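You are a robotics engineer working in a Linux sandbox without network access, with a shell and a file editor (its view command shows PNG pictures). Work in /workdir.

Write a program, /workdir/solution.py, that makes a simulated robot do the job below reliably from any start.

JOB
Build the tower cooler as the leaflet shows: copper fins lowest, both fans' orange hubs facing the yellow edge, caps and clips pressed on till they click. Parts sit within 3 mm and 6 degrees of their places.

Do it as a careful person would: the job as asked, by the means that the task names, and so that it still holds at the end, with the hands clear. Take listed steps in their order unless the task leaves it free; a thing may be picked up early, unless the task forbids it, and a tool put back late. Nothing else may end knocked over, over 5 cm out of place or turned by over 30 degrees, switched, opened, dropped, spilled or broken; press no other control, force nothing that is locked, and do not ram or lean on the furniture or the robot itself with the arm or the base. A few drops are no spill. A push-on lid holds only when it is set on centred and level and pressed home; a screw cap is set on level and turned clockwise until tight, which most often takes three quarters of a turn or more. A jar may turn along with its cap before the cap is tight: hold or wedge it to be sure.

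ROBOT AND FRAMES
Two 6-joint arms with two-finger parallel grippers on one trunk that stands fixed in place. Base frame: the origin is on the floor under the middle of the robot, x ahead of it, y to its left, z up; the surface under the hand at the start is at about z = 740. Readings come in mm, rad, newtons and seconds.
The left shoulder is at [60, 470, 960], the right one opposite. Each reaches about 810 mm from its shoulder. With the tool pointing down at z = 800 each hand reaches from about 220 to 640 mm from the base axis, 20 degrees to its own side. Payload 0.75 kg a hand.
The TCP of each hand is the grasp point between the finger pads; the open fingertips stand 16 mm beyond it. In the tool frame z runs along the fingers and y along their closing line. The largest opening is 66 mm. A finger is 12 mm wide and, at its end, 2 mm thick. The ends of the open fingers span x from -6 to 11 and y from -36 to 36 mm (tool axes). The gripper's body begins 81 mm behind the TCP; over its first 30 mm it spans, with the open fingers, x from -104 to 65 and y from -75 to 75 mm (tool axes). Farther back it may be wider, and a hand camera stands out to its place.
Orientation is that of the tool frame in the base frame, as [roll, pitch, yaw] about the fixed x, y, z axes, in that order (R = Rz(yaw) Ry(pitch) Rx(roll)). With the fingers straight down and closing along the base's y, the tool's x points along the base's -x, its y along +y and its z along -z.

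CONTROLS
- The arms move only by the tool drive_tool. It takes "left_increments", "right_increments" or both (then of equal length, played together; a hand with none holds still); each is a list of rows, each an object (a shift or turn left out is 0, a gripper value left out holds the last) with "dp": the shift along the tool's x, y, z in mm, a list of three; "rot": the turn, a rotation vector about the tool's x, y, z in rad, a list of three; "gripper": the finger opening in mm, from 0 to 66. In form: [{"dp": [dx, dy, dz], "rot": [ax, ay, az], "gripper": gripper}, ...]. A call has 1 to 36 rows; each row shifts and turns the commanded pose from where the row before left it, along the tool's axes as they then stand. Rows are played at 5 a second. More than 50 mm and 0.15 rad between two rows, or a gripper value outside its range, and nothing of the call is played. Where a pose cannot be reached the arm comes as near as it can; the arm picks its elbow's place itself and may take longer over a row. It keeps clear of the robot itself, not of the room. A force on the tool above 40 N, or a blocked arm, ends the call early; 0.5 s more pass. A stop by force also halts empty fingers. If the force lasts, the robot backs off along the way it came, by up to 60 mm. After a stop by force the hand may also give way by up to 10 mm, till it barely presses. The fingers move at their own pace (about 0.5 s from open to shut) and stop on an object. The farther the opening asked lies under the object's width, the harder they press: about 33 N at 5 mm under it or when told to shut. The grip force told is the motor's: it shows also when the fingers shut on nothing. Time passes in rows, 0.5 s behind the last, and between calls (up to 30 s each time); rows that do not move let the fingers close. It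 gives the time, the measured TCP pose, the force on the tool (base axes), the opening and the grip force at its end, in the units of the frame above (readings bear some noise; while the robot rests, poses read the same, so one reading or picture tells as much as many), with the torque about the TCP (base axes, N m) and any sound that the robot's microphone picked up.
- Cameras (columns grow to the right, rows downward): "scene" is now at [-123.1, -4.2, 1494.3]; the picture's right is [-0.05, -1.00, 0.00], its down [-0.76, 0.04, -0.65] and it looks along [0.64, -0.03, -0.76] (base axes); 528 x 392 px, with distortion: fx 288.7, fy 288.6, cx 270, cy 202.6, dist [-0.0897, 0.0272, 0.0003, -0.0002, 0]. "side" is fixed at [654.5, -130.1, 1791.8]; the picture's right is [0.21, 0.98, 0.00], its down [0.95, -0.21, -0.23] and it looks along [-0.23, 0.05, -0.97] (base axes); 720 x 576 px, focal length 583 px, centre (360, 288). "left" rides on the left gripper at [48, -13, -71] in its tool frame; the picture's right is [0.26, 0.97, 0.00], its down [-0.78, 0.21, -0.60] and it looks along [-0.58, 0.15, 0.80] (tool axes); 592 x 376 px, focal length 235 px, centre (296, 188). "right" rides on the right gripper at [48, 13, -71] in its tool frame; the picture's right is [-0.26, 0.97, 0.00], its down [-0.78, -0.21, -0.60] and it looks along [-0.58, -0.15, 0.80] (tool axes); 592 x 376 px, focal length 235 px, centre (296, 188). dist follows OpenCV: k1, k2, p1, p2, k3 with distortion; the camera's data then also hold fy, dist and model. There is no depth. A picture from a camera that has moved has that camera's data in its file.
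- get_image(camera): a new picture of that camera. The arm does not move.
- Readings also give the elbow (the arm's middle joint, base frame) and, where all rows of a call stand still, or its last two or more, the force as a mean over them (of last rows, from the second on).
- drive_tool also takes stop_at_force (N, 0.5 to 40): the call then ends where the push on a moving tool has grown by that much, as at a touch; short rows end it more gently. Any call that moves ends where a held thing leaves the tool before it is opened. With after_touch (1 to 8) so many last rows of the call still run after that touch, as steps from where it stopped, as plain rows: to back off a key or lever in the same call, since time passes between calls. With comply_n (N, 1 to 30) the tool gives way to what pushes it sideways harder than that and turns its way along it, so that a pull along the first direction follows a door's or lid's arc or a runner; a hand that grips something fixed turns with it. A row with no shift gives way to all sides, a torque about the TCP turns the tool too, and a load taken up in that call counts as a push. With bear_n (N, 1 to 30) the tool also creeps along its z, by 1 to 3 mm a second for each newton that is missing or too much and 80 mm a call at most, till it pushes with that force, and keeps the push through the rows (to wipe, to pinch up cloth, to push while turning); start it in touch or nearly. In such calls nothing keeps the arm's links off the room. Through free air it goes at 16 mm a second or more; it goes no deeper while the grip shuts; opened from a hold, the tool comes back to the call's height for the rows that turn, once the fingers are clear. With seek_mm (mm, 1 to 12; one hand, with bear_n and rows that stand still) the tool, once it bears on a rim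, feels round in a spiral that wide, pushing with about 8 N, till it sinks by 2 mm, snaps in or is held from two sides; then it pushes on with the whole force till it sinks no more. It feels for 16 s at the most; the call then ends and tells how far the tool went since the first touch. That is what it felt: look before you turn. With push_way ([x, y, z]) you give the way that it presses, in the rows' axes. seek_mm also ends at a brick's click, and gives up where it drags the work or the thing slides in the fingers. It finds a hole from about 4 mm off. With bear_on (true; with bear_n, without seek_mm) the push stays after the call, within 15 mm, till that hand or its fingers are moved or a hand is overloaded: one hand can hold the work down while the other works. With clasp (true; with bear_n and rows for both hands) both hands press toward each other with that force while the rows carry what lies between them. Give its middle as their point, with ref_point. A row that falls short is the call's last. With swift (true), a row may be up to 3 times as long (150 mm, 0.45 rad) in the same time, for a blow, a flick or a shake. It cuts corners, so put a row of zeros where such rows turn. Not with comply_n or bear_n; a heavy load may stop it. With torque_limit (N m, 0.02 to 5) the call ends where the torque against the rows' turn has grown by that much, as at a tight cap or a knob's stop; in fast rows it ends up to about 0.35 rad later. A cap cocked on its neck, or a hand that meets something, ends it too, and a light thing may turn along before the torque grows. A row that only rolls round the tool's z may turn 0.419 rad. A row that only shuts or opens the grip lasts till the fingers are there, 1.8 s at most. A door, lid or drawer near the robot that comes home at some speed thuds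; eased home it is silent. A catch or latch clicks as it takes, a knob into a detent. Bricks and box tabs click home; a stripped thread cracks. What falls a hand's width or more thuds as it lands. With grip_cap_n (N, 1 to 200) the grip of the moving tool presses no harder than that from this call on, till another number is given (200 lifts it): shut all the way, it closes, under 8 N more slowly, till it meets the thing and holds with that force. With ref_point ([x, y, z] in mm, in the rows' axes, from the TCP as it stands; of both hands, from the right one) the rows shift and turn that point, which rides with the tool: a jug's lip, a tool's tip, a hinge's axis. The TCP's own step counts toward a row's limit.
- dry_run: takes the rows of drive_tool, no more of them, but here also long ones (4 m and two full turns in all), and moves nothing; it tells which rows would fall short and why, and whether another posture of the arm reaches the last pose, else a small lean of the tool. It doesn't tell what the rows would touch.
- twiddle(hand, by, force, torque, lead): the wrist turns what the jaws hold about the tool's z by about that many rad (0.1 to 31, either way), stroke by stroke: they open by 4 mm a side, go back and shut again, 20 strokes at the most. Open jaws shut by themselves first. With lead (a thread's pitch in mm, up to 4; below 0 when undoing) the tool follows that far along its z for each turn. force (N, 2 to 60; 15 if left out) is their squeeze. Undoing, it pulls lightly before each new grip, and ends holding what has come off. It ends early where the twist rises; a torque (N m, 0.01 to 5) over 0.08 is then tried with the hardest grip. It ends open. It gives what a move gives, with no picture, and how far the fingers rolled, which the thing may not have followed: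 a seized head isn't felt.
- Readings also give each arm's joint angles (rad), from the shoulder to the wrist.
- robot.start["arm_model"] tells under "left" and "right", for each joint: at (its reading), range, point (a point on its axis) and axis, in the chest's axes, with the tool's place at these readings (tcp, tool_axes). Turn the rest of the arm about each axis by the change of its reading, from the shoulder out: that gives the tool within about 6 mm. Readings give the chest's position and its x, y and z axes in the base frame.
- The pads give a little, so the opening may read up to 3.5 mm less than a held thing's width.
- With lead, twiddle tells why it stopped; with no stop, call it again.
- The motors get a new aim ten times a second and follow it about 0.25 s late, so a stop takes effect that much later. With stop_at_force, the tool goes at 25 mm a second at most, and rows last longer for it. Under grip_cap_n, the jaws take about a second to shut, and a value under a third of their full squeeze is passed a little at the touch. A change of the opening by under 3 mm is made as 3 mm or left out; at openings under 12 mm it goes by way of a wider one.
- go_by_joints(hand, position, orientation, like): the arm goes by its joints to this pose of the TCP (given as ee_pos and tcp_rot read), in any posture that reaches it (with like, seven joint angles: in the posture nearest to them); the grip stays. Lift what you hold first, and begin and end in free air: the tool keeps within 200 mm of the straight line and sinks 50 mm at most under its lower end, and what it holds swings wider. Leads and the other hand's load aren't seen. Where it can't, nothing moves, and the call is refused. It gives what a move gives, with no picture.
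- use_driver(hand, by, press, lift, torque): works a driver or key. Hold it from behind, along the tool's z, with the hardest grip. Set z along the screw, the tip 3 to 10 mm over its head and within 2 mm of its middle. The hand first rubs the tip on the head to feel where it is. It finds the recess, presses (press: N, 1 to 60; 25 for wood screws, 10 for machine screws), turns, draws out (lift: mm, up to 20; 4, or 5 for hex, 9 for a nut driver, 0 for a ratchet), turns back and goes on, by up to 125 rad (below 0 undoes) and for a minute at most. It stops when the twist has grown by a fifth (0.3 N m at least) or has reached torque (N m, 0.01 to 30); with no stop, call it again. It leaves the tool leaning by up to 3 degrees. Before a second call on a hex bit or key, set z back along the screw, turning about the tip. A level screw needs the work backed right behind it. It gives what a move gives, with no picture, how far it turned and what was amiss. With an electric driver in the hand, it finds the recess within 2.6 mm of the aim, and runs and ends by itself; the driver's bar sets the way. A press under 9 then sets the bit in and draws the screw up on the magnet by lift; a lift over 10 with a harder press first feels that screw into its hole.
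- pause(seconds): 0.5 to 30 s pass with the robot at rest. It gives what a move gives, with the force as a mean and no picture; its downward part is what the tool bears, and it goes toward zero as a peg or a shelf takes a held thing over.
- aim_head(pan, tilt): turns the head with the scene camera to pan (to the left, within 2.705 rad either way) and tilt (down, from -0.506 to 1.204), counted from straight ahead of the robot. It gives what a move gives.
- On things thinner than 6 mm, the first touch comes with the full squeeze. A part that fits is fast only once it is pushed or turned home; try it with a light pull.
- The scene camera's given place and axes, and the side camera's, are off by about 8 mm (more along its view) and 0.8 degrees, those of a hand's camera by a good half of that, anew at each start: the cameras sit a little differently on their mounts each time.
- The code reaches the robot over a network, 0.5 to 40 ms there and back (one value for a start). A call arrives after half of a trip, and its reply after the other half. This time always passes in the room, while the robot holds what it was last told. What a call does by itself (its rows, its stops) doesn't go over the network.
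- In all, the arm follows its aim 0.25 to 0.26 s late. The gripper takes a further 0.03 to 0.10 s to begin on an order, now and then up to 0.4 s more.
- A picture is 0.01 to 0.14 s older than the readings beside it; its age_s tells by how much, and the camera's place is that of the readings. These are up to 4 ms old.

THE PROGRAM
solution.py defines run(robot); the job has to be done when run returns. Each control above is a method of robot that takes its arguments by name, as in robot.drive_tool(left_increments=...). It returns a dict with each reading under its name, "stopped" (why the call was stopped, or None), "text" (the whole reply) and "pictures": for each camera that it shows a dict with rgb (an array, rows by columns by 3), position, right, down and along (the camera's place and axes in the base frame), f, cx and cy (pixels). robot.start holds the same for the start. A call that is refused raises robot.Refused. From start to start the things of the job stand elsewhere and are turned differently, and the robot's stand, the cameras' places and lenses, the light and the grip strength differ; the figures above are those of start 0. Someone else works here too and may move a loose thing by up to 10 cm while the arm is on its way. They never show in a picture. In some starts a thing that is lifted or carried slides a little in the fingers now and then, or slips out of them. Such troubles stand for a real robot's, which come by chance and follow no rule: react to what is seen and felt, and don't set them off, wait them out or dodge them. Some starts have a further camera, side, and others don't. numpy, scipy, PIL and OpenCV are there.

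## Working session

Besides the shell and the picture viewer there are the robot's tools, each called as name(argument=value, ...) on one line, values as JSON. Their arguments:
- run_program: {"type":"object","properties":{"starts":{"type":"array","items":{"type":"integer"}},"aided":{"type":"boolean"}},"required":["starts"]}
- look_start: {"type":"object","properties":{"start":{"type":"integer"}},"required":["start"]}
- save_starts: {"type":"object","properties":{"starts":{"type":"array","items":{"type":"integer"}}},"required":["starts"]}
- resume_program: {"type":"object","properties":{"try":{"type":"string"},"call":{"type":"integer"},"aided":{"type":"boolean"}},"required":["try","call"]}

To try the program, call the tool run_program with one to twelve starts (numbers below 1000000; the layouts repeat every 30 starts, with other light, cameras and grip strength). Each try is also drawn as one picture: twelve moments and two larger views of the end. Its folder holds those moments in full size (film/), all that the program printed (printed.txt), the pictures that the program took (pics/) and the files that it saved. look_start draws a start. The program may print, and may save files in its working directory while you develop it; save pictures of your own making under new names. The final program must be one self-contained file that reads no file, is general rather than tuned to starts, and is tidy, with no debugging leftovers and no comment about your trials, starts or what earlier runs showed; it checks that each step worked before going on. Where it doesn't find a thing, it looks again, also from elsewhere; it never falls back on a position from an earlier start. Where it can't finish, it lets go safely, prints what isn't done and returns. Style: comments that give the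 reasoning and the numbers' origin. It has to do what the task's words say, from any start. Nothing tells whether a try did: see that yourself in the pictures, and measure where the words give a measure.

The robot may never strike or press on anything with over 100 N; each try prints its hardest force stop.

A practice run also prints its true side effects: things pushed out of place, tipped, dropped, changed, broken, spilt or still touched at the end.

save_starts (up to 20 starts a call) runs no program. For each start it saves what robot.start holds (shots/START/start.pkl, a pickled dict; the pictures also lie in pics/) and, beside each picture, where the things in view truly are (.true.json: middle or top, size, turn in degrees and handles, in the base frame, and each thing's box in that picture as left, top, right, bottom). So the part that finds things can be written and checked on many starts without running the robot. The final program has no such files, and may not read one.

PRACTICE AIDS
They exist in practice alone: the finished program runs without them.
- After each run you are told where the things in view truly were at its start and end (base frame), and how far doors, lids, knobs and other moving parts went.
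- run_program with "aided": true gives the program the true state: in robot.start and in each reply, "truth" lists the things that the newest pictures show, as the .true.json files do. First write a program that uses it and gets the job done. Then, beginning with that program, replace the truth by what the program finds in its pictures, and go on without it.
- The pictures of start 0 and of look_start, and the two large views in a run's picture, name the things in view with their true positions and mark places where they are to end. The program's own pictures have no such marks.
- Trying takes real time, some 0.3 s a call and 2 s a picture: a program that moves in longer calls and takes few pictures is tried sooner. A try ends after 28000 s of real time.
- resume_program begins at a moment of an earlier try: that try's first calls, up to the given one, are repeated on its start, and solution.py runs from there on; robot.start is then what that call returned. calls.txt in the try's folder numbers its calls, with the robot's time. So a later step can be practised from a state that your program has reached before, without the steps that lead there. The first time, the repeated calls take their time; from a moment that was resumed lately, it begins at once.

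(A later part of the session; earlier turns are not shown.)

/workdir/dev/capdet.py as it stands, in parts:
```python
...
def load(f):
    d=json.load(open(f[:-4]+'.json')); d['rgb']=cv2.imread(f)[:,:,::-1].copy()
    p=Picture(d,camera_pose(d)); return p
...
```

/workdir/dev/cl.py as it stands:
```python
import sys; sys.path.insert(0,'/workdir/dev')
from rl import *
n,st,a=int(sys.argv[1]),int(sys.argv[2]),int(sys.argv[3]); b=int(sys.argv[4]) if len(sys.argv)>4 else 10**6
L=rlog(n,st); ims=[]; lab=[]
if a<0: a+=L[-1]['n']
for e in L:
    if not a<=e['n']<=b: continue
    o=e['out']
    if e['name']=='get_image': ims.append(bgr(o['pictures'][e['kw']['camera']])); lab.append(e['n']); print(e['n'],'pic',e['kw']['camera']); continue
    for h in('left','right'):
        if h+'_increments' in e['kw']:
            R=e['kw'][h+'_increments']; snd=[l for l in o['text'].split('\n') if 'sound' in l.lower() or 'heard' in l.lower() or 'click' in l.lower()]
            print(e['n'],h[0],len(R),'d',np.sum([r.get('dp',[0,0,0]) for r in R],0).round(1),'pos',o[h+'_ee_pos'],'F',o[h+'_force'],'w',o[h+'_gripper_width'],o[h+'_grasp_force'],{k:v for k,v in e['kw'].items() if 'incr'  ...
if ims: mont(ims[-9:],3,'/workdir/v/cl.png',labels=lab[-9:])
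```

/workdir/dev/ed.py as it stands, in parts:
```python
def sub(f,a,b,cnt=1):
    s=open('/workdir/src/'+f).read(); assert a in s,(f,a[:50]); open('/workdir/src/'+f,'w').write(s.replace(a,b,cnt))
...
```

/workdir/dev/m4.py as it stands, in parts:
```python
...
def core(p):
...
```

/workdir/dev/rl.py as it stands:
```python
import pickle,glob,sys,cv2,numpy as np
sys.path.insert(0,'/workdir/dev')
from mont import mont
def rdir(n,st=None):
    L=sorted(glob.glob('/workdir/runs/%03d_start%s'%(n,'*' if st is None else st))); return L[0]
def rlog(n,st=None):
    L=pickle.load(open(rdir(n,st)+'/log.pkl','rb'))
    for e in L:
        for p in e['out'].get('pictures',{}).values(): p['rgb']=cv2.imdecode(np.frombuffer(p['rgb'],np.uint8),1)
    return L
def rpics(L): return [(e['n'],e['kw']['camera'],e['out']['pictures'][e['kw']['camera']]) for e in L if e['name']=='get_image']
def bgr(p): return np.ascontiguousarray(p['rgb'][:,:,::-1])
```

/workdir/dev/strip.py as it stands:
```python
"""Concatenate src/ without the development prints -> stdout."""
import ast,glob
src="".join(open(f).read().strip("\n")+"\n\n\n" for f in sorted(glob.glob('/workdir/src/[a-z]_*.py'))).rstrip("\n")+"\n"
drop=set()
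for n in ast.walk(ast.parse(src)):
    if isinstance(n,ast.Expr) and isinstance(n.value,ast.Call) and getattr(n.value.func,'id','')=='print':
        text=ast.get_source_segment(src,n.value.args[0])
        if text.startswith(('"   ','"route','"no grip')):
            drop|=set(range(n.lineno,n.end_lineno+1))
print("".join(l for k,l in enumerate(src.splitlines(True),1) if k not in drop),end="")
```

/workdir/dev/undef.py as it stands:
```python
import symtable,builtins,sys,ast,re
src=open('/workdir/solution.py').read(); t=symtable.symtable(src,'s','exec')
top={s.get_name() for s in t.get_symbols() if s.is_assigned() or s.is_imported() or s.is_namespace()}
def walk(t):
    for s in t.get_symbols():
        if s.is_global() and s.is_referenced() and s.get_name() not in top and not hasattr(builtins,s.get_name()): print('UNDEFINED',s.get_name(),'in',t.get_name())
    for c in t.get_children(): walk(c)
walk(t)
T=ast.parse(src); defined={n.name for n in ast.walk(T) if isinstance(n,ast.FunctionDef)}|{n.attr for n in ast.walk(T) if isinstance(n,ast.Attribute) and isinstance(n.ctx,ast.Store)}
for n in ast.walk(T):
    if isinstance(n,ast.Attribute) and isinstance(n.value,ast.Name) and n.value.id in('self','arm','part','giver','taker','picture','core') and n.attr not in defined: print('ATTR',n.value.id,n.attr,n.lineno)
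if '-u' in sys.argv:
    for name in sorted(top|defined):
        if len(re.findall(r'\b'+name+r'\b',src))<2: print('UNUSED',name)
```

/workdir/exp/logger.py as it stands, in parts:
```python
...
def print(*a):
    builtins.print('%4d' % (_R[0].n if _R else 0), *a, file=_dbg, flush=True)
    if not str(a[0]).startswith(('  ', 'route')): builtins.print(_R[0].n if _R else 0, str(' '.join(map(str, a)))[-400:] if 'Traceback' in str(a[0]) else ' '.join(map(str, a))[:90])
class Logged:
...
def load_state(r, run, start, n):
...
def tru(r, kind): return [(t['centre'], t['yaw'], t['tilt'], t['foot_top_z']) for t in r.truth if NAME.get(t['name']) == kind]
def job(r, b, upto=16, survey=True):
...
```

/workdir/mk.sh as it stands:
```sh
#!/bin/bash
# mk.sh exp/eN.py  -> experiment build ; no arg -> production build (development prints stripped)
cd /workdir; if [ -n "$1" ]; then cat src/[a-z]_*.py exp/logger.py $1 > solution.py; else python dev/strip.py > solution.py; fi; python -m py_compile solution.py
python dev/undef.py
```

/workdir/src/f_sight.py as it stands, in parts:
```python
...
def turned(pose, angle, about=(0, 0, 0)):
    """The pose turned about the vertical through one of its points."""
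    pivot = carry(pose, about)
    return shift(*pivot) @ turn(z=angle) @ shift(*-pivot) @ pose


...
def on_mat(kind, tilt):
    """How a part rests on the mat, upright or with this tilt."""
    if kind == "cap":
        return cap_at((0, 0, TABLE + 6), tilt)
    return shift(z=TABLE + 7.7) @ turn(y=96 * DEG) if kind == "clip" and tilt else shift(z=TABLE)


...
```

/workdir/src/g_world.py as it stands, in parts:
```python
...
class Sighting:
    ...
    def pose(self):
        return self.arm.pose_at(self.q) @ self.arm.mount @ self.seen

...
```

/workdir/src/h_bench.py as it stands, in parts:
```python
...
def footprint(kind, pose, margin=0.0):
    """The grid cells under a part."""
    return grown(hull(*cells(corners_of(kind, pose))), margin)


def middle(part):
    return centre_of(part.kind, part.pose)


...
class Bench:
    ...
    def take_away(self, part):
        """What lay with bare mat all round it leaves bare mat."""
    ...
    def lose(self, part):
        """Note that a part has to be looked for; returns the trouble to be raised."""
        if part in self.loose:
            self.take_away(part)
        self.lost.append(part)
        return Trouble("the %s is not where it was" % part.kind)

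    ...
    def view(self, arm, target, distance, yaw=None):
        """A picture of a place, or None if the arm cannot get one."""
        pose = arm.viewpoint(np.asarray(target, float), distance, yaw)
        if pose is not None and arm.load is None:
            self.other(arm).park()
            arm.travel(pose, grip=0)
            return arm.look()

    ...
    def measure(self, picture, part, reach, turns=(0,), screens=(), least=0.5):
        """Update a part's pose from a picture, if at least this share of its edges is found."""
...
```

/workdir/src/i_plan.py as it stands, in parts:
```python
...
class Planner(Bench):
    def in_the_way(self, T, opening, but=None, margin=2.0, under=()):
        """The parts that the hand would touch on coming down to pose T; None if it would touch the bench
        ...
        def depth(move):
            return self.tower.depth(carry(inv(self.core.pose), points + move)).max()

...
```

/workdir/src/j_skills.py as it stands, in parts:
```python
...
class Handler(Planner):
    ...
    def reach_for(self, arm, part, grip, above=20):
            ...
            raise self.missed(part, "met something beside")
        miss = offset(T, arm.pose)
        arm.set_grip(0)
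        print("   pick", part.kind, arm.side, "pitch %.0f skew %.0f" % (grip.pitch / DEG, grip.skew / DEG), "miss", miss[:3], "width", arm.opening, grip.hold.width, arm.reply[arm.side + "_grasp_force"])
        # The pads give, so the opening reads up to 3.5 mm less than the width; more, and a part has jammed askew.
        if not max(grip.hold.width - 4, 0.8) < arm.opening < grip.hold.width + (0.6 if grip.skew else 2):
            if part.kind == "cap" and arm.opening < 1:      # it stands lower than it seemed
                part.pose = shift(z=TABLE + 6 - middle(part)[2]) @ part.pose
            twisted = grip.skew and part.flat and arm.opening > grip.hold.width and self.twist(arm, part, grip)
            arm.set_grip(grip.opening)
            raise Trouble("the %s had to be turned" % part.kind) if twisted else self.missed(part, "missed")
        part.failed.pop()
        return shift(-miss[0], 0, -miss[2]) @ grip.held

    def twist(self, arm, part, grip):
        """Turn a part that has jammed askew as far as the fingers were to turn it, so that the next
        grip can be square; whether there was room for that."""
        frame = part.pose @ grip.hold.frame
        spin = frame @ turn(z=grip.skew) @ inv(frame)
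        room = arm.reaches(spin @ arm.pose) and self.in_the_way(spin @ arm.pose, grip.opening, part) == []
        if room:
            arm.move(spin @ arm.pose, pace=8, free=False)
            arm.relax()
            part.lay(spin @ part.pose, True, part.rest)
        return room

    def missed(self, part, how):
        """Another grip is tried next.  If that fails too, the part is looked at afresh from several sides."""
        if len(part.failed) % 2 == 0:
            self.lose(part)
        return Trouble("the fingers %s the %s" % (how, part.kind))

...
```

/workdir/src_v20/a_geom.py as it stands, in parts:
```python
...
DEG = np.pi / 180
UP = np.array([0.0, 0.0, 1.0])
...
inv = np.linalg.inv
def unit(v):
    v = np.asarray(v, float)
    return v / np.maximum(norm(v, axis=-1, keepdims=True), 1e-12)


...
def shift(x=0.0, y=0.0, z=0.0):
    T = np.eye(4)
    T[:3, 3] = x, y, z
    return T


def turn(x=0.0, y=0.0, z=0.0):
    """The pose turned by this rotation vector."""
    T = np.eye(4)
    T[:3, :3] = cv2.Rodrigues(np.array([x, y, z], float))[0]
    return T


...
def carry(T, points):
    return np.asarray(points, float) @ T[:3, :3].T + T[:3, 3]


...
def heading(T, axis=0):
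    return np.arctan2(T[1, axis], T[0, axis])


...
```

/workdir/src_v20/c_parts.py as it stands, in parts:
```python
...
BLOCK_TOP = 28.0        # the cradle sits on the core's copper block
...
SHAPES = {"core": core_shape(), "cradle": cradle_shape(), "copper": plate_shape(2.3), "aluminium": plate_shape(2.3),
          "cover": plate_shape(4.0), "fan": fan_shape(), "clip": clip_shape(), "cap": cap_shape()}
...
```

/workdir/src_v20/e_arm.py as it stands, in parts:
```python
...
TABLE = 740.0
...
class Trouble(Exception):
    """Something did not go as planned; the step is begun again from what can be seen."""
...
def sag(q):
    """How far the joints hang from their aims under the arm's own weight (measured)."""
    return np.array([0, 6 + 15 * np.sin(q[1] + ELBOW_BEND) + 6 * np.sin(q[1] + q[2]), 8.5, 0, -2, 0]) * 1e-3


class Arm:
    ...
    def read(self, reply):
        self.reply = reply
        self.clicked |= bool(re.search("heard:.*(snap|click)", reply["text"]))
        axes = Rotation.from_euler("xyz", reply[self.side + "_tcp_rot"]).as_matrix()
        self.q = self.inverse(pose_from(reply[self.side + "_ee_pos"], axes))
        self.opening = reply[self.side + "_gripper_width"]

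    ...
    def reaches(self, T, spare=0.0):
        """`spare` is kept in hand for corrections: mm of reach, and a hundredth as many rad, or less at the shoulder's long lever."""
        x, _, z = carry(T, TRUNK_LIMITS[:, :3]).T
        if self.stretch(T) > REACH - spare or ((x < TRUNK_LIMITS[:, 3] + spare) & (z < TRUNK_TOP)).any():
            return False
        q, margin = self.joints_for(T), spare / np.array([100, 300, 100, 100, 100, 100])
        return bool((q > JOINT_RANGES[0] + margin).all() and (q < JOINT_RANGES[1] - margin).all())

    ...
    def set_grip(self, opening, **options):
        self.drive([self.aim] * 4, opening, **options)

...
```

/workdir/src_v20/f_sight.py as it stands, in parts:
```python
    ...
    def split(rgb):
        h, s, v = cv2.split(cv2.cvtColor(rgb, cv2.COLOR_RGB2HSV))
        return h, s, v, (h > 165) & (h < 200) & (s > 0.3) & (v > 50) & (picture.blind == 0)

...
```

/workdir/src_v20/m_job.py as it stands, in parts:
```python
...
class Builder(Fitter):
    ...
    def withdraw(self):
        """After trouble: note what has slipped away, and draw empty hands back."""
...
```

View /workdir/v/cl.png

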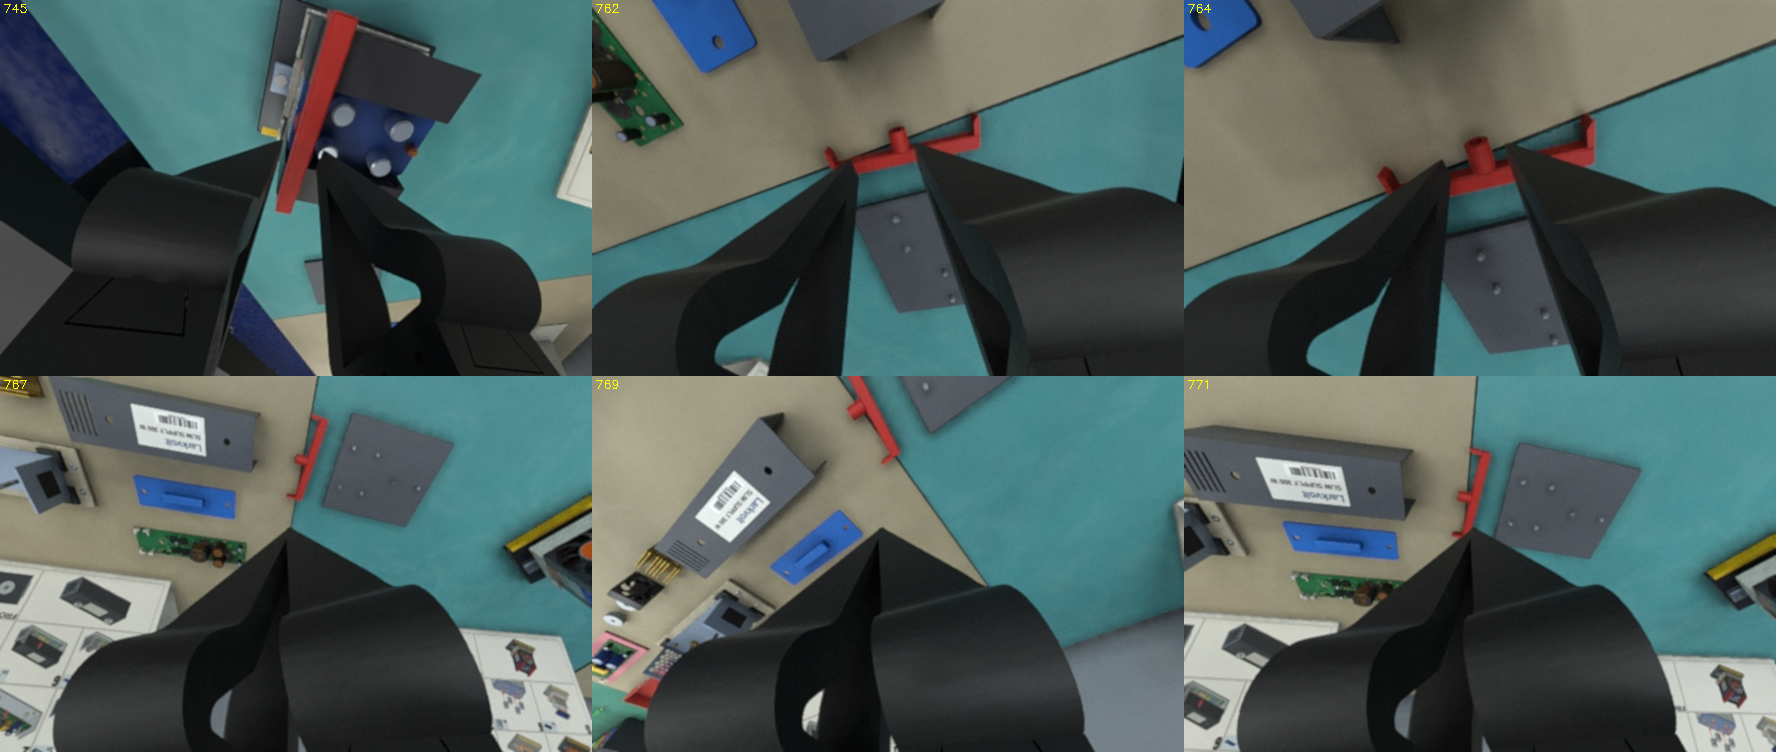

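```bash
cd /workdir && cat > dev/p2c.py <<'EOF'
import sys,glob,os
d='/workdir/runs/%03d_start%s/'%(int(sys.argv[1]),sys.argv[2])
pics=sorted(int(os.path.basename(f).split('_')[0]) for f in glob.glob(d+'pics/*.png') if not os.path.basename(f).startswith('000'))
calls=[int(l.split()[0]) for l in open(d+'calls.txt') if 'get_image' in l]
m=dict(zip(pics,calls)); print(len(pics),len(calls),{int(p):m[int(p)] for p in sys.argv[3:]})
EOF
python dev/p2c.py 93 355 884 888 894 897; python dev/p2c.py 93 348 180 183 196 198 200 209 211 214 226 228 244; sed -n '44,80p' exp/logger.py | cut -c1-200; python - <<'EOF'
import pickle,numpy as np
np.set_printoptions(precision=1,suppress=True)
for f in ('094_start355/state_759','094_start348/state_174','094_start348/state_150','094_start348/state_114'):
    d=pickle.load(open('/workdir/runs/%s.pkl'%f,'rb')); print(f,len(d['built']),[(k,T[:3,3]) for k,T in d['parts'] if k in('core','copper','clip')], [round(np.degrees(np.arctan2(T[1,0],T[0,0]))) for k,T in d['parts'] if k=='core'])
EOF
```

```text
251 251 {884: 825, 888: 828, 894: 834, 897: 837}
110 110 {180: 152, 183: 154, 196: 166, 198: 168, 200: 170, 209: 178, 211: 180, 214: 183, 226: 193, 228: 195, 244: 210}
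    if r is not None: r.n = n
    return b
def tru(r, kind): return [(t['centre'], t['yaw'], t['tilt'], t['foot_top_z']) for t in r.truth if NAME.get(t['name']) == kind]
def job(r, b, upto=16, survey=True):
    t = time.process_time()
    try:
        if survey: b.survey(); print('  survey', len(b.loose), [p.kind for p in b.lost])
        for k, (kind, seat) in list(enumerate(STEPS))[len(b.built):upto]:
            print('  STEP', k, kind); save_state(b, r.n); b.do_step(k, kind, seat)
    except Failure as e: print('FAIL', e)
    except Exception: print(traceback.format_exc())
    save_state(b, r.n)
    try:
        b.withdraw(); b.unload(); a = b.nearest_arm(b.core.pose[:3, 3])
        for yaw in (0.9, -0.9): b.view(a, b.core.pose[:3, 3] + 70 * UP, 230, yaw)
        b.stand_back(); r.get_image(camera='scene')
    except Exception: print(traceback.format_exc())
    print('built %d cpu %.0f' % (len(b.built), time.process_time() - t)); r.save()
def resync(b, run, start, n0, n1):
    """bring the arms' aims from the state at call n0 to call n1, by replaying the rows"""
    import glob
    L = pickle.load(open(glob.glob('/workdir/runs/%03d_start%d/log.pkl' % (run, start))[0], 'rb'))
    for arm in b.arms:
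        T = arm.chain(arm.aim)[-1]
        for e in L:
            if n0 < e['n'] <= n1 and e['name'] == 'drive_tool':
                for row in e['kw'].get(arm.side + '_increments', ()):
                    T = T @ step(np.r_[row['dp'], row['rot']]); arm.grip = row.get('gripper', arm.grip)
                last = e['out']
        arm.aim = arm.inverse(T); arm.read(last)
094_start355/state_759 15 [('clip', array([ 431.2, -300.3,  742.1])), ('core', array([476.3, 142.9, 741.2]))] [-32]
094_start348/state_174 3 [('clip', array([ 299.5, -331.5,  747.7])), ('clip', array([ 455.7, -379.8,  748.4])), ('core', array([346.3,   6.6, 739.5]))] [4]
094_start348/state_150 2 [('copper', array([593.1, 298.1, 755.3])), ('clip', array([ 299.5, -331.5,  747.7])), ('clip', array([ 455.7, -379.8,  748.4])), ('core', array([346. ,   6.9, 739.2]))] [4]
094_start348/state_114 1 [('copper', array([496.6, 209.8, 755. ])), ('copper', array([593.1, 298.1, 755.3])), ('clip', array([ 299.5, -331.5,  747.7])), ('clip', array([ 455.7, -379.8,  748.4])), ('core', array([345.7,   5.5, 738. ]))] [4]
```

```bash
cd /workdir && cat > exp/e95.py <<'EOF'
def run(robot):
    r = Logged(robot); b = load_state(r, 94, 355, 759); r.n = 834
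    for arm in b.arms:
        arm.read(robot.start); arm.aim = arm.q - sag(arm.q); arm.grip = arm.opening
    b.mat |= footprint('core', b.core.pose, 25) & ~b.props
    b.core.pose = shift(345, -8, 741) @ turn(z=-67 * DEG)
    part = b.loose[0]; part.pose = shift(510, -35, 0) @ on_mat('clip', 90); b.lose(part)
    b.withdraw()
    for yaw in (0.3, -0.3): b.measure(b.view(b.arms[1], b.core.pose[:3, 3] + 60 * UP, 260, yaw), b.core, 20, (-6, 0, 6))
    print('core', b.core.pose[:3, 3], heading(b.core.pose) / DEG, tru(r, 'core'))
    job(r, b, 16, survey=False)
EOF
cat > exp/e96.py <<'EOF'
def run(robot):
    r = Logged(robot); b = load_state(r, 94, 348, 150); r.n = 209
    for arm in b.arms:
        arm.read(robot.start); arm.aim = arm.q - sag(arm.q); arm.grip = arm.opening
    b.core.pose = shift(1.5, 2, 0) @ turned(b.core.pose, 3 * DEG)
    part = [p for p in b.loose if p.kind == 'copper'][0]; b.take_away(part); part.pose = shift(380, 70, 750); b.lost.append(part)
    b.withdraw()
    for yaw in (0.3,): b.measure(b.view(b.arms[0], b.core.pose[:3, 3] + 60 * UP, 260, yaw), b.core, 20, (-6, 0, 6))
    print('core', b.core.pose[:3, 3], heading(b.core.pose) / DEG, tru(r, 'core'), tru(r, 'copper'))
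    job(r, b, 3, survey=False)
EOF
./mk.sh exp/e95.py
```

```text
(no output)
```

resume_program(try="093_start355", call=834, aided=true)

```text
start 355: the program ran to its end; ended at 1421 s after 96 calls; force stops 0; side effects: none; picture: runs/095_start355/film.png
truly, at the start (base frame, mm): cooler core middle [572.0, 127.0, 796.0], turned -36.0 degrees; fan cradle middle [356.0, -35.0, 751.0], turned 173.0 degrees; copper fin pack middle [451.0, 306.0, 759.0], turned -107.0 degrees; copper fin pack middle [554.0, 388.0, 759.0], turned -107.0 degrees; aluminium fin pack middle [410.0, 431.0, 759.0], turned -107.0 degrees; aluminium fin pack middle [523.0, 285.0, 759.0], turned -107.0 degrees; aluminium fin pack middle [380.0, 328.0, 759.0], turned -107.0 degrees; aluminium fin pack middle [482.0, 410.0, 759.0], turned -107.0 degrees; top cover middle [492.0, -39.0, 744.0], turned -121.0 degrees; cooler fan middle [450.0, 74.0, 780.0], turned -76.0 degrees; cooler fan middle [713.0, -169.0, 780.0], turned 16.0 degrees; pipe cap middle [409.0, -167.0, 754.0], turned 73.0 degrees; pipe cap middle [324.0, 171.0, 746.0], turned -95.0 degrees; pipe cap middle [276.0, -164.0, 746.0], turned 133.0 degrees; pipe cap middle [348.0, 72.0, 746.0], turned -177.0 degrees; fan clip middle [425.0, -288.0, 746.0], turned 83.0 degrees
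truly, at the end (base frame, mm): cooler core middle [343.0, -12.0, 796.0], turned -67.0 degrees; fan cradle middle [343.0, -11.0, 779.0], turned -67.0 degrees; copper fin pack middle [343.0, -11.0, 797.0], turned -67.0 degrees; copper fin pack middle [343.0, -12.0, 788.0], turned 113.0 degrees; aluminium fin pack middle [343.0, -12.0, 805.0], turned 113.0 degrees; aluminium fin pack middle [342.0, -12.0, 830.0], turned -67.0 degrees; aluminium fin pack middle [343.0, -12.0, 822.0], turned -67.0 degrees; aluminium fin pack middle [343.0, -12.0, 814.0], turned 113.0 degrees; top cover middle [342.0, -11.0, 839.0], turned -67.0 degrees; cooler fan middle [310.0, -25.0, 817.0], turned -67.0 degrees; cooler fan middle [375.0, 3.0, 817.0], turned -67.0 degrees; pipe cap middle [325.0, -1.0, 850.0], turned 83.0 degrees; pipe cap middle [347.0, 9.0, 850.0], turned -100.0 degrees; pipe cap middle [339.0, -32.0, 850.0], turned 128.0 degrees; pipe cap middle [361.0, -23.0, 850.0], turned -165.0 degrees; fan clip middle [356.0, -43.0, 856.0], turned 113.0 degrees
839 core [345.19  -8.42 740.88] -66.73887775559366 [([343.0, -12.0, 796.0], -67.0, 0, [740.0, 
930 built 16 cpu 11
```

```bash
cd /workdir && grep -E "examine|Once|push along|pick|snap" runs/095_start355/debug.txt | cut -c1-170 | head -20; ./mk.sh exp/e96.py
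```

```text
 845    examine clip [506.8  -33.15 768.1 ] 30 [[(0.83, False), (0.83, True), (0.65, False), (0.78, False), (0.66, False)], [(0.71, True), (0.74, False)], [(0.65, False),
 849    examine clip [506.23 -28.81 764.77] 147 [[(0.83, False), (0.83, False), (0.65, False), (0.78, True), (0.66, False)], [(0.71, False), (0.74, True)], [(0.65, False)
 849    push along clip [-36.32  13.27  10.25   0.     0.     0.  ]
 861    examine clip [502.24 -33.6  794.14] 110 [[(0.8, False), (0.79, False), (0.73, False), (0.66, True)], [(0.78, False), (0.74, False)], []] 0.0
 865    examine clip [514.44 -28.13 747.89] 171 [[(0.76, True), (0.76, False), (0.74, False)], [(0.68, True), (0.75, False)], [(0.83, True), (0.75, False), (0.73, False)]
 865    push along clip [-29.49  26.8    3.48  -0.    -0.    -0.  ]
 879    examine clip [528.29  -4.27 745.57] 100 [[(0.88, True), (0.88, False), (0.75, False), (0.88, False)], [(0.9, True), (0.74, False), (0.82, False)], [(0.89, True), 
 888    pick clip left pitch 15 skew 0 miss [ 0.59 -0.84 -1.04] width 8.8 9.3 33.4
 921    heard: snap
```

resume_program(try="093_start348", call=209, aided=true)

```text
start 348: the program ran to its end; ended at 450 s after 63 calls; force stops 0; side effects: none; picture: runs/096_start348/film.png
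truly, at the start (base frame, mm): cooler core middle [380.0, 10.0, 796.0], turned 2.0 degrees; fan cradle middle [357.0, -134.0, 751.0], turned 97.0 degrees; copper fin pack middle [502.0, 204.0, 759.0], turned -104.0 degrees; copper fin pack middle [601.0, 291.0, 759.0], turned -104.0 degrees; aluminium fin pack middle [455.0, 327.0, 759.0], turned -104.0 degrees; aluminium fin pack middle [575.0, 186.0, 759.0], turned -104.0 degrees; aluminium fin pack middle [429.0, 222.0, 759.0], turned -104.0 degrees; aluminium fin pack middle [528.0, 309.0, 759.0], turned -104.0 degrees; top cover middle [678.0, -308.0, 744.0], turned 131.0 degrees; cooler fan middle [642.0, -133.0, 780.0], turned -156.0 degrees; cooler fan middle [568.0, -10.0, 780.0], turned -160.0 degrees; pipe cap middle [667.0, -275.0, 754.0], turned 30.0 degrees; pipe cap middle [576.0, -134.0, 746.0], turned -103.0 degrees; pipe cap middle [482.0, -120.0, 746.0], turned -153.0 degrees; pipe cap middle [618.0, 38.0, 746.0], turned -175.0 degrees; fan clip middle [464.0, -379.0, 750.0], turned -59.0 degrees
truly, at the end (base frame, mm): cooler core middle [350.0, 4.0, 796.0], turned 6.0 degrees; fan cradle middle [350.0, 5.0, 779.0], turned 6.0 degrees; copper fin pack middle [351.0, 4.0, 797.0], turned -174.0 degrees; copper fin pack middle [350.0, 4.0, 788.0], turned 6.0 degrees; aluminium fin pack middle [455.0, 327.0, 759.0], turned -104.0 degrees; aluminium fin pack middle [575.0, 186.0, 759.0], turned -104.0 degrees; aluminium fin pack middle [429.0, 222.0, 759.0], turned -104.0 degrees; aluminium fin pack middle [528.0, 309.0, 759.0], turned -104.0 degrees; top cover middle [678.0, -308.0, 744.0], turned 131.0 degrees; cooler fan middle [642.0, -133.0, 780.0], turned -156.0 degrees; cooler fan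 middle [568.0, -10.0, 780.0], turned -160.0 degrees; pipe cap middle [667.0, -275.0, 754.0], turned 30.0 degrees; pipe cap middle [576.0, -134.0, 746.0], turned -103.0 degrees; pipe cap middle [482.0, -120.0, 746.0], turned -153.0 degrees; pipe cap middle [618.0, 38.0, 746.0], turned -175.0 degrees; fan clip middle [464.0, -379.0, 750.0], turned -59.0 degrees
211 core [347.63  10.58 738.41] 5.544410356531794 [([350.0, 4.0, 796.0], 6.0, 0, [740.0, 852.0
226 Once more, as the fingers missed the copper.
236 Once more, as the fingers missed the copper.
272 built 3 cpu 15
```

```bash
cd /workdir && cut -c1-190 runs/096_start348/debug.txt | head -40; python dev/cl.py 96 348 216 252 | cut -c1-130 | grep -v pic | head -40
```

```text
 211    measure core 0.76 618 [ 0.29  1.61 -0.77  0.25  0.1  -1.05] [1.   0.07 0.25]
 211 core [347.63  10.58 738.41] 5.544410356531794 [([350.0, 4.0, 796.0], 6.0, 0, [740.0, 852.0])] [([385.0, 51.0, 760.0], 4.0, 1, [755.0, 765.0]), ([350.0, 4.0, 788.0], 6.0, 0, [784.0, 792.
 211   STEP 2 copper
 217    examine copper [380.88  56.37 760.33] 3 [[(0.89, False), (0.89, True)], [(0.87, True)], [(0.93, False), (0.93, True)]] 0.0
 219    measure copper 0.94 161 [-0.55 -0.09  0.31 -0.72  0.67  0.26] [0.62 1.  ]
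 221    measure copper 0.96 147 [ 0.04 -0.12 -0.71 -0.46 -0.03  0.03] [0.62 1.  ]
 225    pick copper left pitch 0 skew 12 miss [ 0.33 -0.29 -0.72] width 45.2 44.1 25.6
 226 Once more, as the fingers missed the copper.
 229    measure copper 0.88 159 [ 0.55  0.47  0.19  2.02 -0.96  2.97] [0.62 0.97]
 231    measure copper 0.9 139 [-0.36 -0.52  0.07 -1.64  0.64  0.02] [0.58 0.92]
 235    pick copper left pitch 0 skew 34 miss [-0.23 -0.98  0.76] width 53.1 44.1 25.2
 236 Once more, as the fingers missed the copper.
 243    examine copper [384.82  60.69 760.82] 3 [[(0.9, False), (0.91, True)], [(0.95, False), (0.96, True)], [(0.95, True), (0.95, False)]] 0.0
 245    measure copper 0.95 149 [ 0.61  0.6   1.54 -0.05 -0.    0.05] [0.62 0.94]
 247    measure copper 0.95 149 [ 0.23 -0.09 -0.33 -0.07  0.01  0.05] [0.67 1.  ]
 251    pick copper left pitch 8 skew 0 miss [-0.01 -1.78  1.92] width 42.9 44.1 25.9
 254    load copper 0.93 190 [-0.63 -0.28  0.05 -0.54  0.17  0.81]
 257    load copper 0.87 190 [ 0.02 -0.   -0.12  0.23 -0.09 -0.18]
 257    measure core 0.78 339 [-0.67 -1.47  1.28 -0.38  0.18  0.55] [1.   0.5  0.42]
 261    hover h 6 miss [-0.41  0.25  7.04]
 262    sinks to 50.5: 52.9 [-7.98 -1.05 -0.12  0.01 -0.12] False
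 263    sinks to -3.0: 0.2 [-1.77 -0.78 -0.07  0.06 -0.08] False
 266    measure core 0.76 382 [0.08 0.31 0.29 0.04 0.03 0.19] [1.   0.07 0.92]
 266    over_seat copper 0.95 98 1 [-1.01  0.33 -0.19 -0.37 -0.11 -0.03]
 266    near [-1.01  0.33 -0.19 -0.37 -0.11 -0.03]
 272 built 3 cpu 15
216 l 6 d [-24.9 -95.9   6. ] pos [367.4, 1.3, 949.2] F [-2.8, 5.6, -1.6] w 0.0 20.4   
218 l 26 d [ 41.6  37.5 102. ] pos [424.0, 59.7, 846.3] F [0.0, -1.0, 0.9] w 61.1 0.1   
220 l 6 d [-17.7   0.2  50.8] pos [408.0, 52.5, 797.9] F [0.5, -0.9, 0.9] w 61.1 0.0   
222 l 5 d [0.4 3.4 6.4] pos [406.8, 51.7, 788.5] F [-3.6, 2.8, 0.3] w 61.1 0.1   
223 l 1 d [ 1.8 -5.7 11.5] pos [408.2, 51.4, 780.4] F [0.0, -0.1, 0.6] w 61.1 0.1   
224 l 1 d [-0.4 -0.9  4.3] pos [407.4, 52.6, 776.5] F [0.3, -0.9, 0.7] w 61.1 0.0   
225 l 4 d [0. 0. 0.] pos [406.7, 54.1, 776.1] F [-1.8, 1.4, 4.0] w 45.2 25.6   
226 l 4 d [0. 0. 0.] pos [406.3, 54.8, 773.1] F [-0.9, 2.4, 1.2] w 61.1 0.1   
227 l 12 d [  -5.    10.4 -138. ] pos [404.2, 56.1, 895.2] F [-0.2, -0.7, -2.6] w 61.1 0.1   
228 l 8 d [  6.5 -12.1  65.8] pos [403.5, 59.3, 846.6] F [-0.9, -0.3, 0.9] w 66.0 0.1   
230 l 6 d [-13.6  -2.   51.1] pos [394.3, 49.8, 797.4] F [0.2, -0.7, 1.1] w 66.0 0.2   
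232 l 1 d [1.  2.  5.7] pos [393.1, 51.7, 788.1] F [-2.6, 3.6, 0.7] w 66.0 0.1   
233 l 1 d [0.2 0.5 8. ] pos [393.5, 51.4, 781.1] F [-1.7, 2.6, 1.0] w 66.0 0.1   
234 l 1 d [-0.1 -0.1  4.7] pos [392.1, 51.4, 775.3] F [-2.2, 4.3, 1.0] w 66.0 0.2   
235 l 4 d [0. 0. 0.] pos [392.3, 56.3, 774.4] F [-1.4, 7.5, 7.7] w 53.1 25.2   
236 l 4 d [0. 0. 0.] pos [394.1, 51.7, 774.6] F [-1.0, 2.1, 1.4] w 66.0 0.1   
237 l 12 d [  -7.1    7.9 -134.6] pos [393.0, 53.5, 893.6] F [0.5, -0.3, -2.5] w 66.0 0.1   
238 l 15 d [  -6.5  -27.5 -107.1] pos [361.9, 56.0, 1004.4] F [0.1, 0.4, -2.2] w 0.0 20.7   
240 l 8 d [-41.9 -20.7  69.2] pos [378.3, 9.7, 950.6] F [-3.1, 3.5, -0.8] w 0.0 20.3   
242 l 10 d [10.  91.7 -7.4] pos [373.3, 96.6, 943.2] F [4.6, -3.5, -0.5] w 0.0 20.6   
244 l 31 d [-18.2  10.1 106. ] pos [419.3, 60.9, 848.4] F [0.7, -1.2, 1.2] w 57.8 0.1   
246 l 6 d [-16.7  -1.4  52.7] pos [399.2, 57.9, 798.4] F [-1.0, 0.1, 0.6] w 57.8 0.1   
248 l 1 d [3.7 2.7 4.8] pos [398.0, 58.8, 788.3] F [-2.7, 3.4, 1.9] w 57.8 0.0   
249 l 1 d [-0.7 -2.4 10.3] pos [399.3, 57.1, 782.5] F [-0.2, -0.3, 0.9] w 57.8 0.1   
250 l 1 d [0.4 1.7 2.9] pos [397.6, 58.7, 775.9] F [-2.9, 4.7, 0.9] w 57.8 0.1   
251 l 4 d [0. 0. 0.] pos [398.4, 57.9, 775.8] F [-1.5, 3.0, 3.7] w 42.9 25.9   
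252 l 9 d [ 26.6 -42.  -15.1] pos [410.5, 102.6, 773.6] F [5.1, -4.2, -2.0] w 42.9 25.8   
```

View /workdir/v/cl.png

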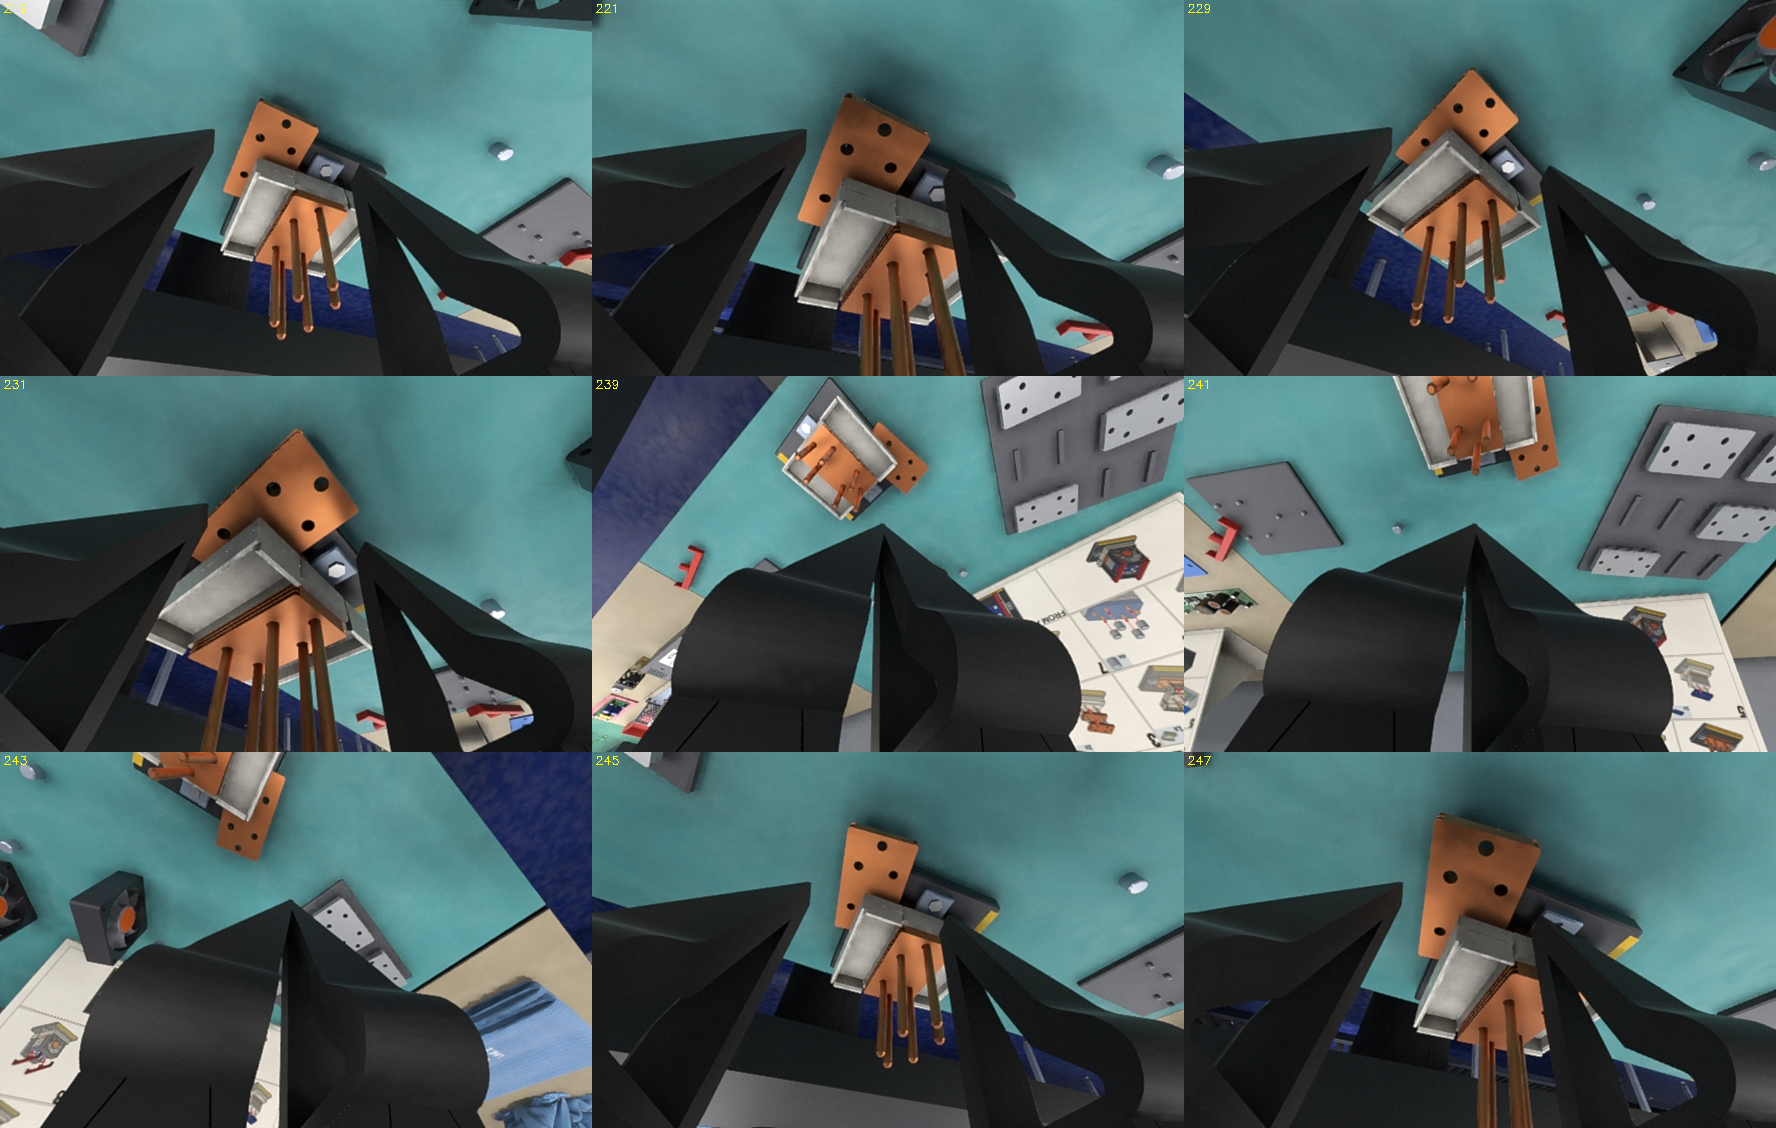

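```bash
cd /workdir && python - <<'EOF'
exec(open('/workdir/dev/ed.py').read())
sub('j_skills.py','''            twisted = grip.skew and part.flat and arm.opening > grip.hold.width and self.twist(arm, part, grip)
            arm.set_grip(grip.opening)
            raise Trouble("the %s had to be turned" % part.kind) if twisted else self.missed(part, "missed")
''','''            freed = arm.opening > grip.hold.width and (self.draw_off(arm, part, grip) or grip.skew and part.flat and self.twist(arm, part, grip))
            arm.set_grip(grip.opening)
            raise Trouble("the %s had to be worked free" % part.kind) if freed else self.missed(part, "missed")
''')
sub('j_skills.py','''    def twist(self''','''    def draw_off(self, arm, part, grip):
        """Drag a part that has jammed askew away from the tower, if that is what keeps it from turning; whether that was done."""
        points = carry(inv(self.core.pose) @ part.pose, SHAPES[part.kind].edges[:, :3])
        if part is self.core or middle(part)[2] > TABLE + BLOCK_TOP + 5 or self.tower.depth(points).max() < -5:
            return False
        move = shift(*40 * unit((middle(part) - self.core.pose[:3, 3]) * (1, 1, 0)) + UP)
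        if not arm.reaches(move @ arm.pose) or self.in_the_way(move @ arm.pose, grip.opening, part) != []:
            return False
        part.pose = move @ part.pose
        self.lose(part)
        arm.move(move @ arm.pose, pace=8, free=False)
        return True

    def twist(self''')
EOF
sed -i 's/r.n = 209/r.n = 153/; s/shift(380, 70, 750)/shift(360, 70, 750)/' exp/e96.py; ./mk.sh exp/e96.py; sed -n '146,156p' runs/093_start348/calls.txt | tr '\n' ';'
```

```text
146 230.4 s get_image;147 231.2 s drive_tool;148 231.9 s drive_tool;149 232.6 s drive_tool;150 234.2 s drive_tool;151 236.1 s drive_tool;152 236.1 s get_image;153 242.9 s drive_tool;154 242.9 s get_image;155 245.2 s drive_tool;156 246.0 s drive_tool;
```

resume_program(try="093_start348", call=153, aided=true)

```text
start 348: the program ran to its end; ended at 625 s after 240 calls; force stops 0; side effects: none; picture: runs/097_start348/film.png
truly, at the start (base frame, mm): cooler core middle [380.0, 10.0, 796.0], turned 2.0 degrees; fan cradle middle [357.0, -134.0, 751.0], turned 97.0 degrees; copper fin pack middle [502.0, 204.0, 759.0], turned -104.0 degrees; copper fin pack middle [601.0, 291.0, 759.0], turned -104.0 degrees; aluminium fin pack middle [455.0, 327.0, 759.0], turned -104.0 degrees; aluminium fin pack middle [575.0, 186.0, 759.0], turned -104.0 degrees; aluminium fin pack middle [429.0, 222.0, 759.0], turned -104.0 degrees; aluminium fin pack middle [528.0, 309.0, 759.0], turned -104.0 degrees; top cover middle [678.0, -308.0, 744.0], turned 131.0 degrees; cooler fan middle [642.0, -133.0, 780.0], turned -156.0 degrees; cooler fan middle [568.0, -10.0, 780.0], turned -160.0 degrees; pipe cap middle [667.0, -275.0, 754.0], turned 30.0 degrees; pipe cap middle [576.0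, -134.0, 746.0], turned -103.0 degrees; pipe cap middle [482.0, -120.0, 746.0], turned -153.0 degrees; pipe cap middle [618.0, 38.0, 746.0], turned -175.0 degrees; fan clip middle [464.0, -379.0, 750.0], turned -59.0 degrees
truly, at the end (base frame, mm): cooler core middle [346.0, -2.0, 796.0], turned 11.0 degrees; fan cradle middle [346.0, -1.0, 779.0], turned 11.0 degrees; copper fin pack middle [346.0, -2.0, 797.0], turned -170.0 degrees; copper fin pack middle [346.0, -2.0, 788.0], turned 11.0 degrees; aluminium fin pack middle [455.0, 327.0, 759.0], turned -104.0 degrees; aluminium fin pack middle [575.0, 186.0, 759.0], turned -104.0 degrees; aluminium fin pack middle [429.0, 222.0, 759.0], turned -104.0 degrees; aluminium fin pack middle [528.0, 309.0, 759.0], turned -104.0 degrees; top cover middle [678.0, -308.0, 744.0], turned 131.0 degrees; cooler fan middle [642.0, -133.0, 780.0], turned -156.0 degrees; cooler fan middle [568.0, -10.0, 780.0], turned -160.0 degrees; pipe cap middle [667.0, -275.0, 754.0], turned 30.0 degrees; pipe cap middle [576.0, -134.0, 746.0], turned -103.0 degrees; pipe cap middle [482.0, -120.0, 746.0], turned -153.0 degrees; pipe cap middle [618.0, 38.0, 746.0], turned -175.0 degrees; fan clip middle [464.0, -379.0, 750.0], turned -59.0 degrees
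156 core [347.53   8.95 739.17] 6.5976101289716516 [([350.0, 4.0, 796.0], 6.0, 0, [740.0, 852.
171 Once more, as the fingers met something beside the copper.
180 Once more, as the fingers met something beside the copper.
205 Once more, as the copper had to be pushed free.
254 Once more, as the core is not where it was.
289 Once more, as the core is not where it was.
339 Once more, as the left arm stopped in row 7 (left hand): the held thing left the tool.
358 Once more, as the left arm stopped in row 6 (left hand): the held thing left the tool.
393 built 3 cpu 45
```

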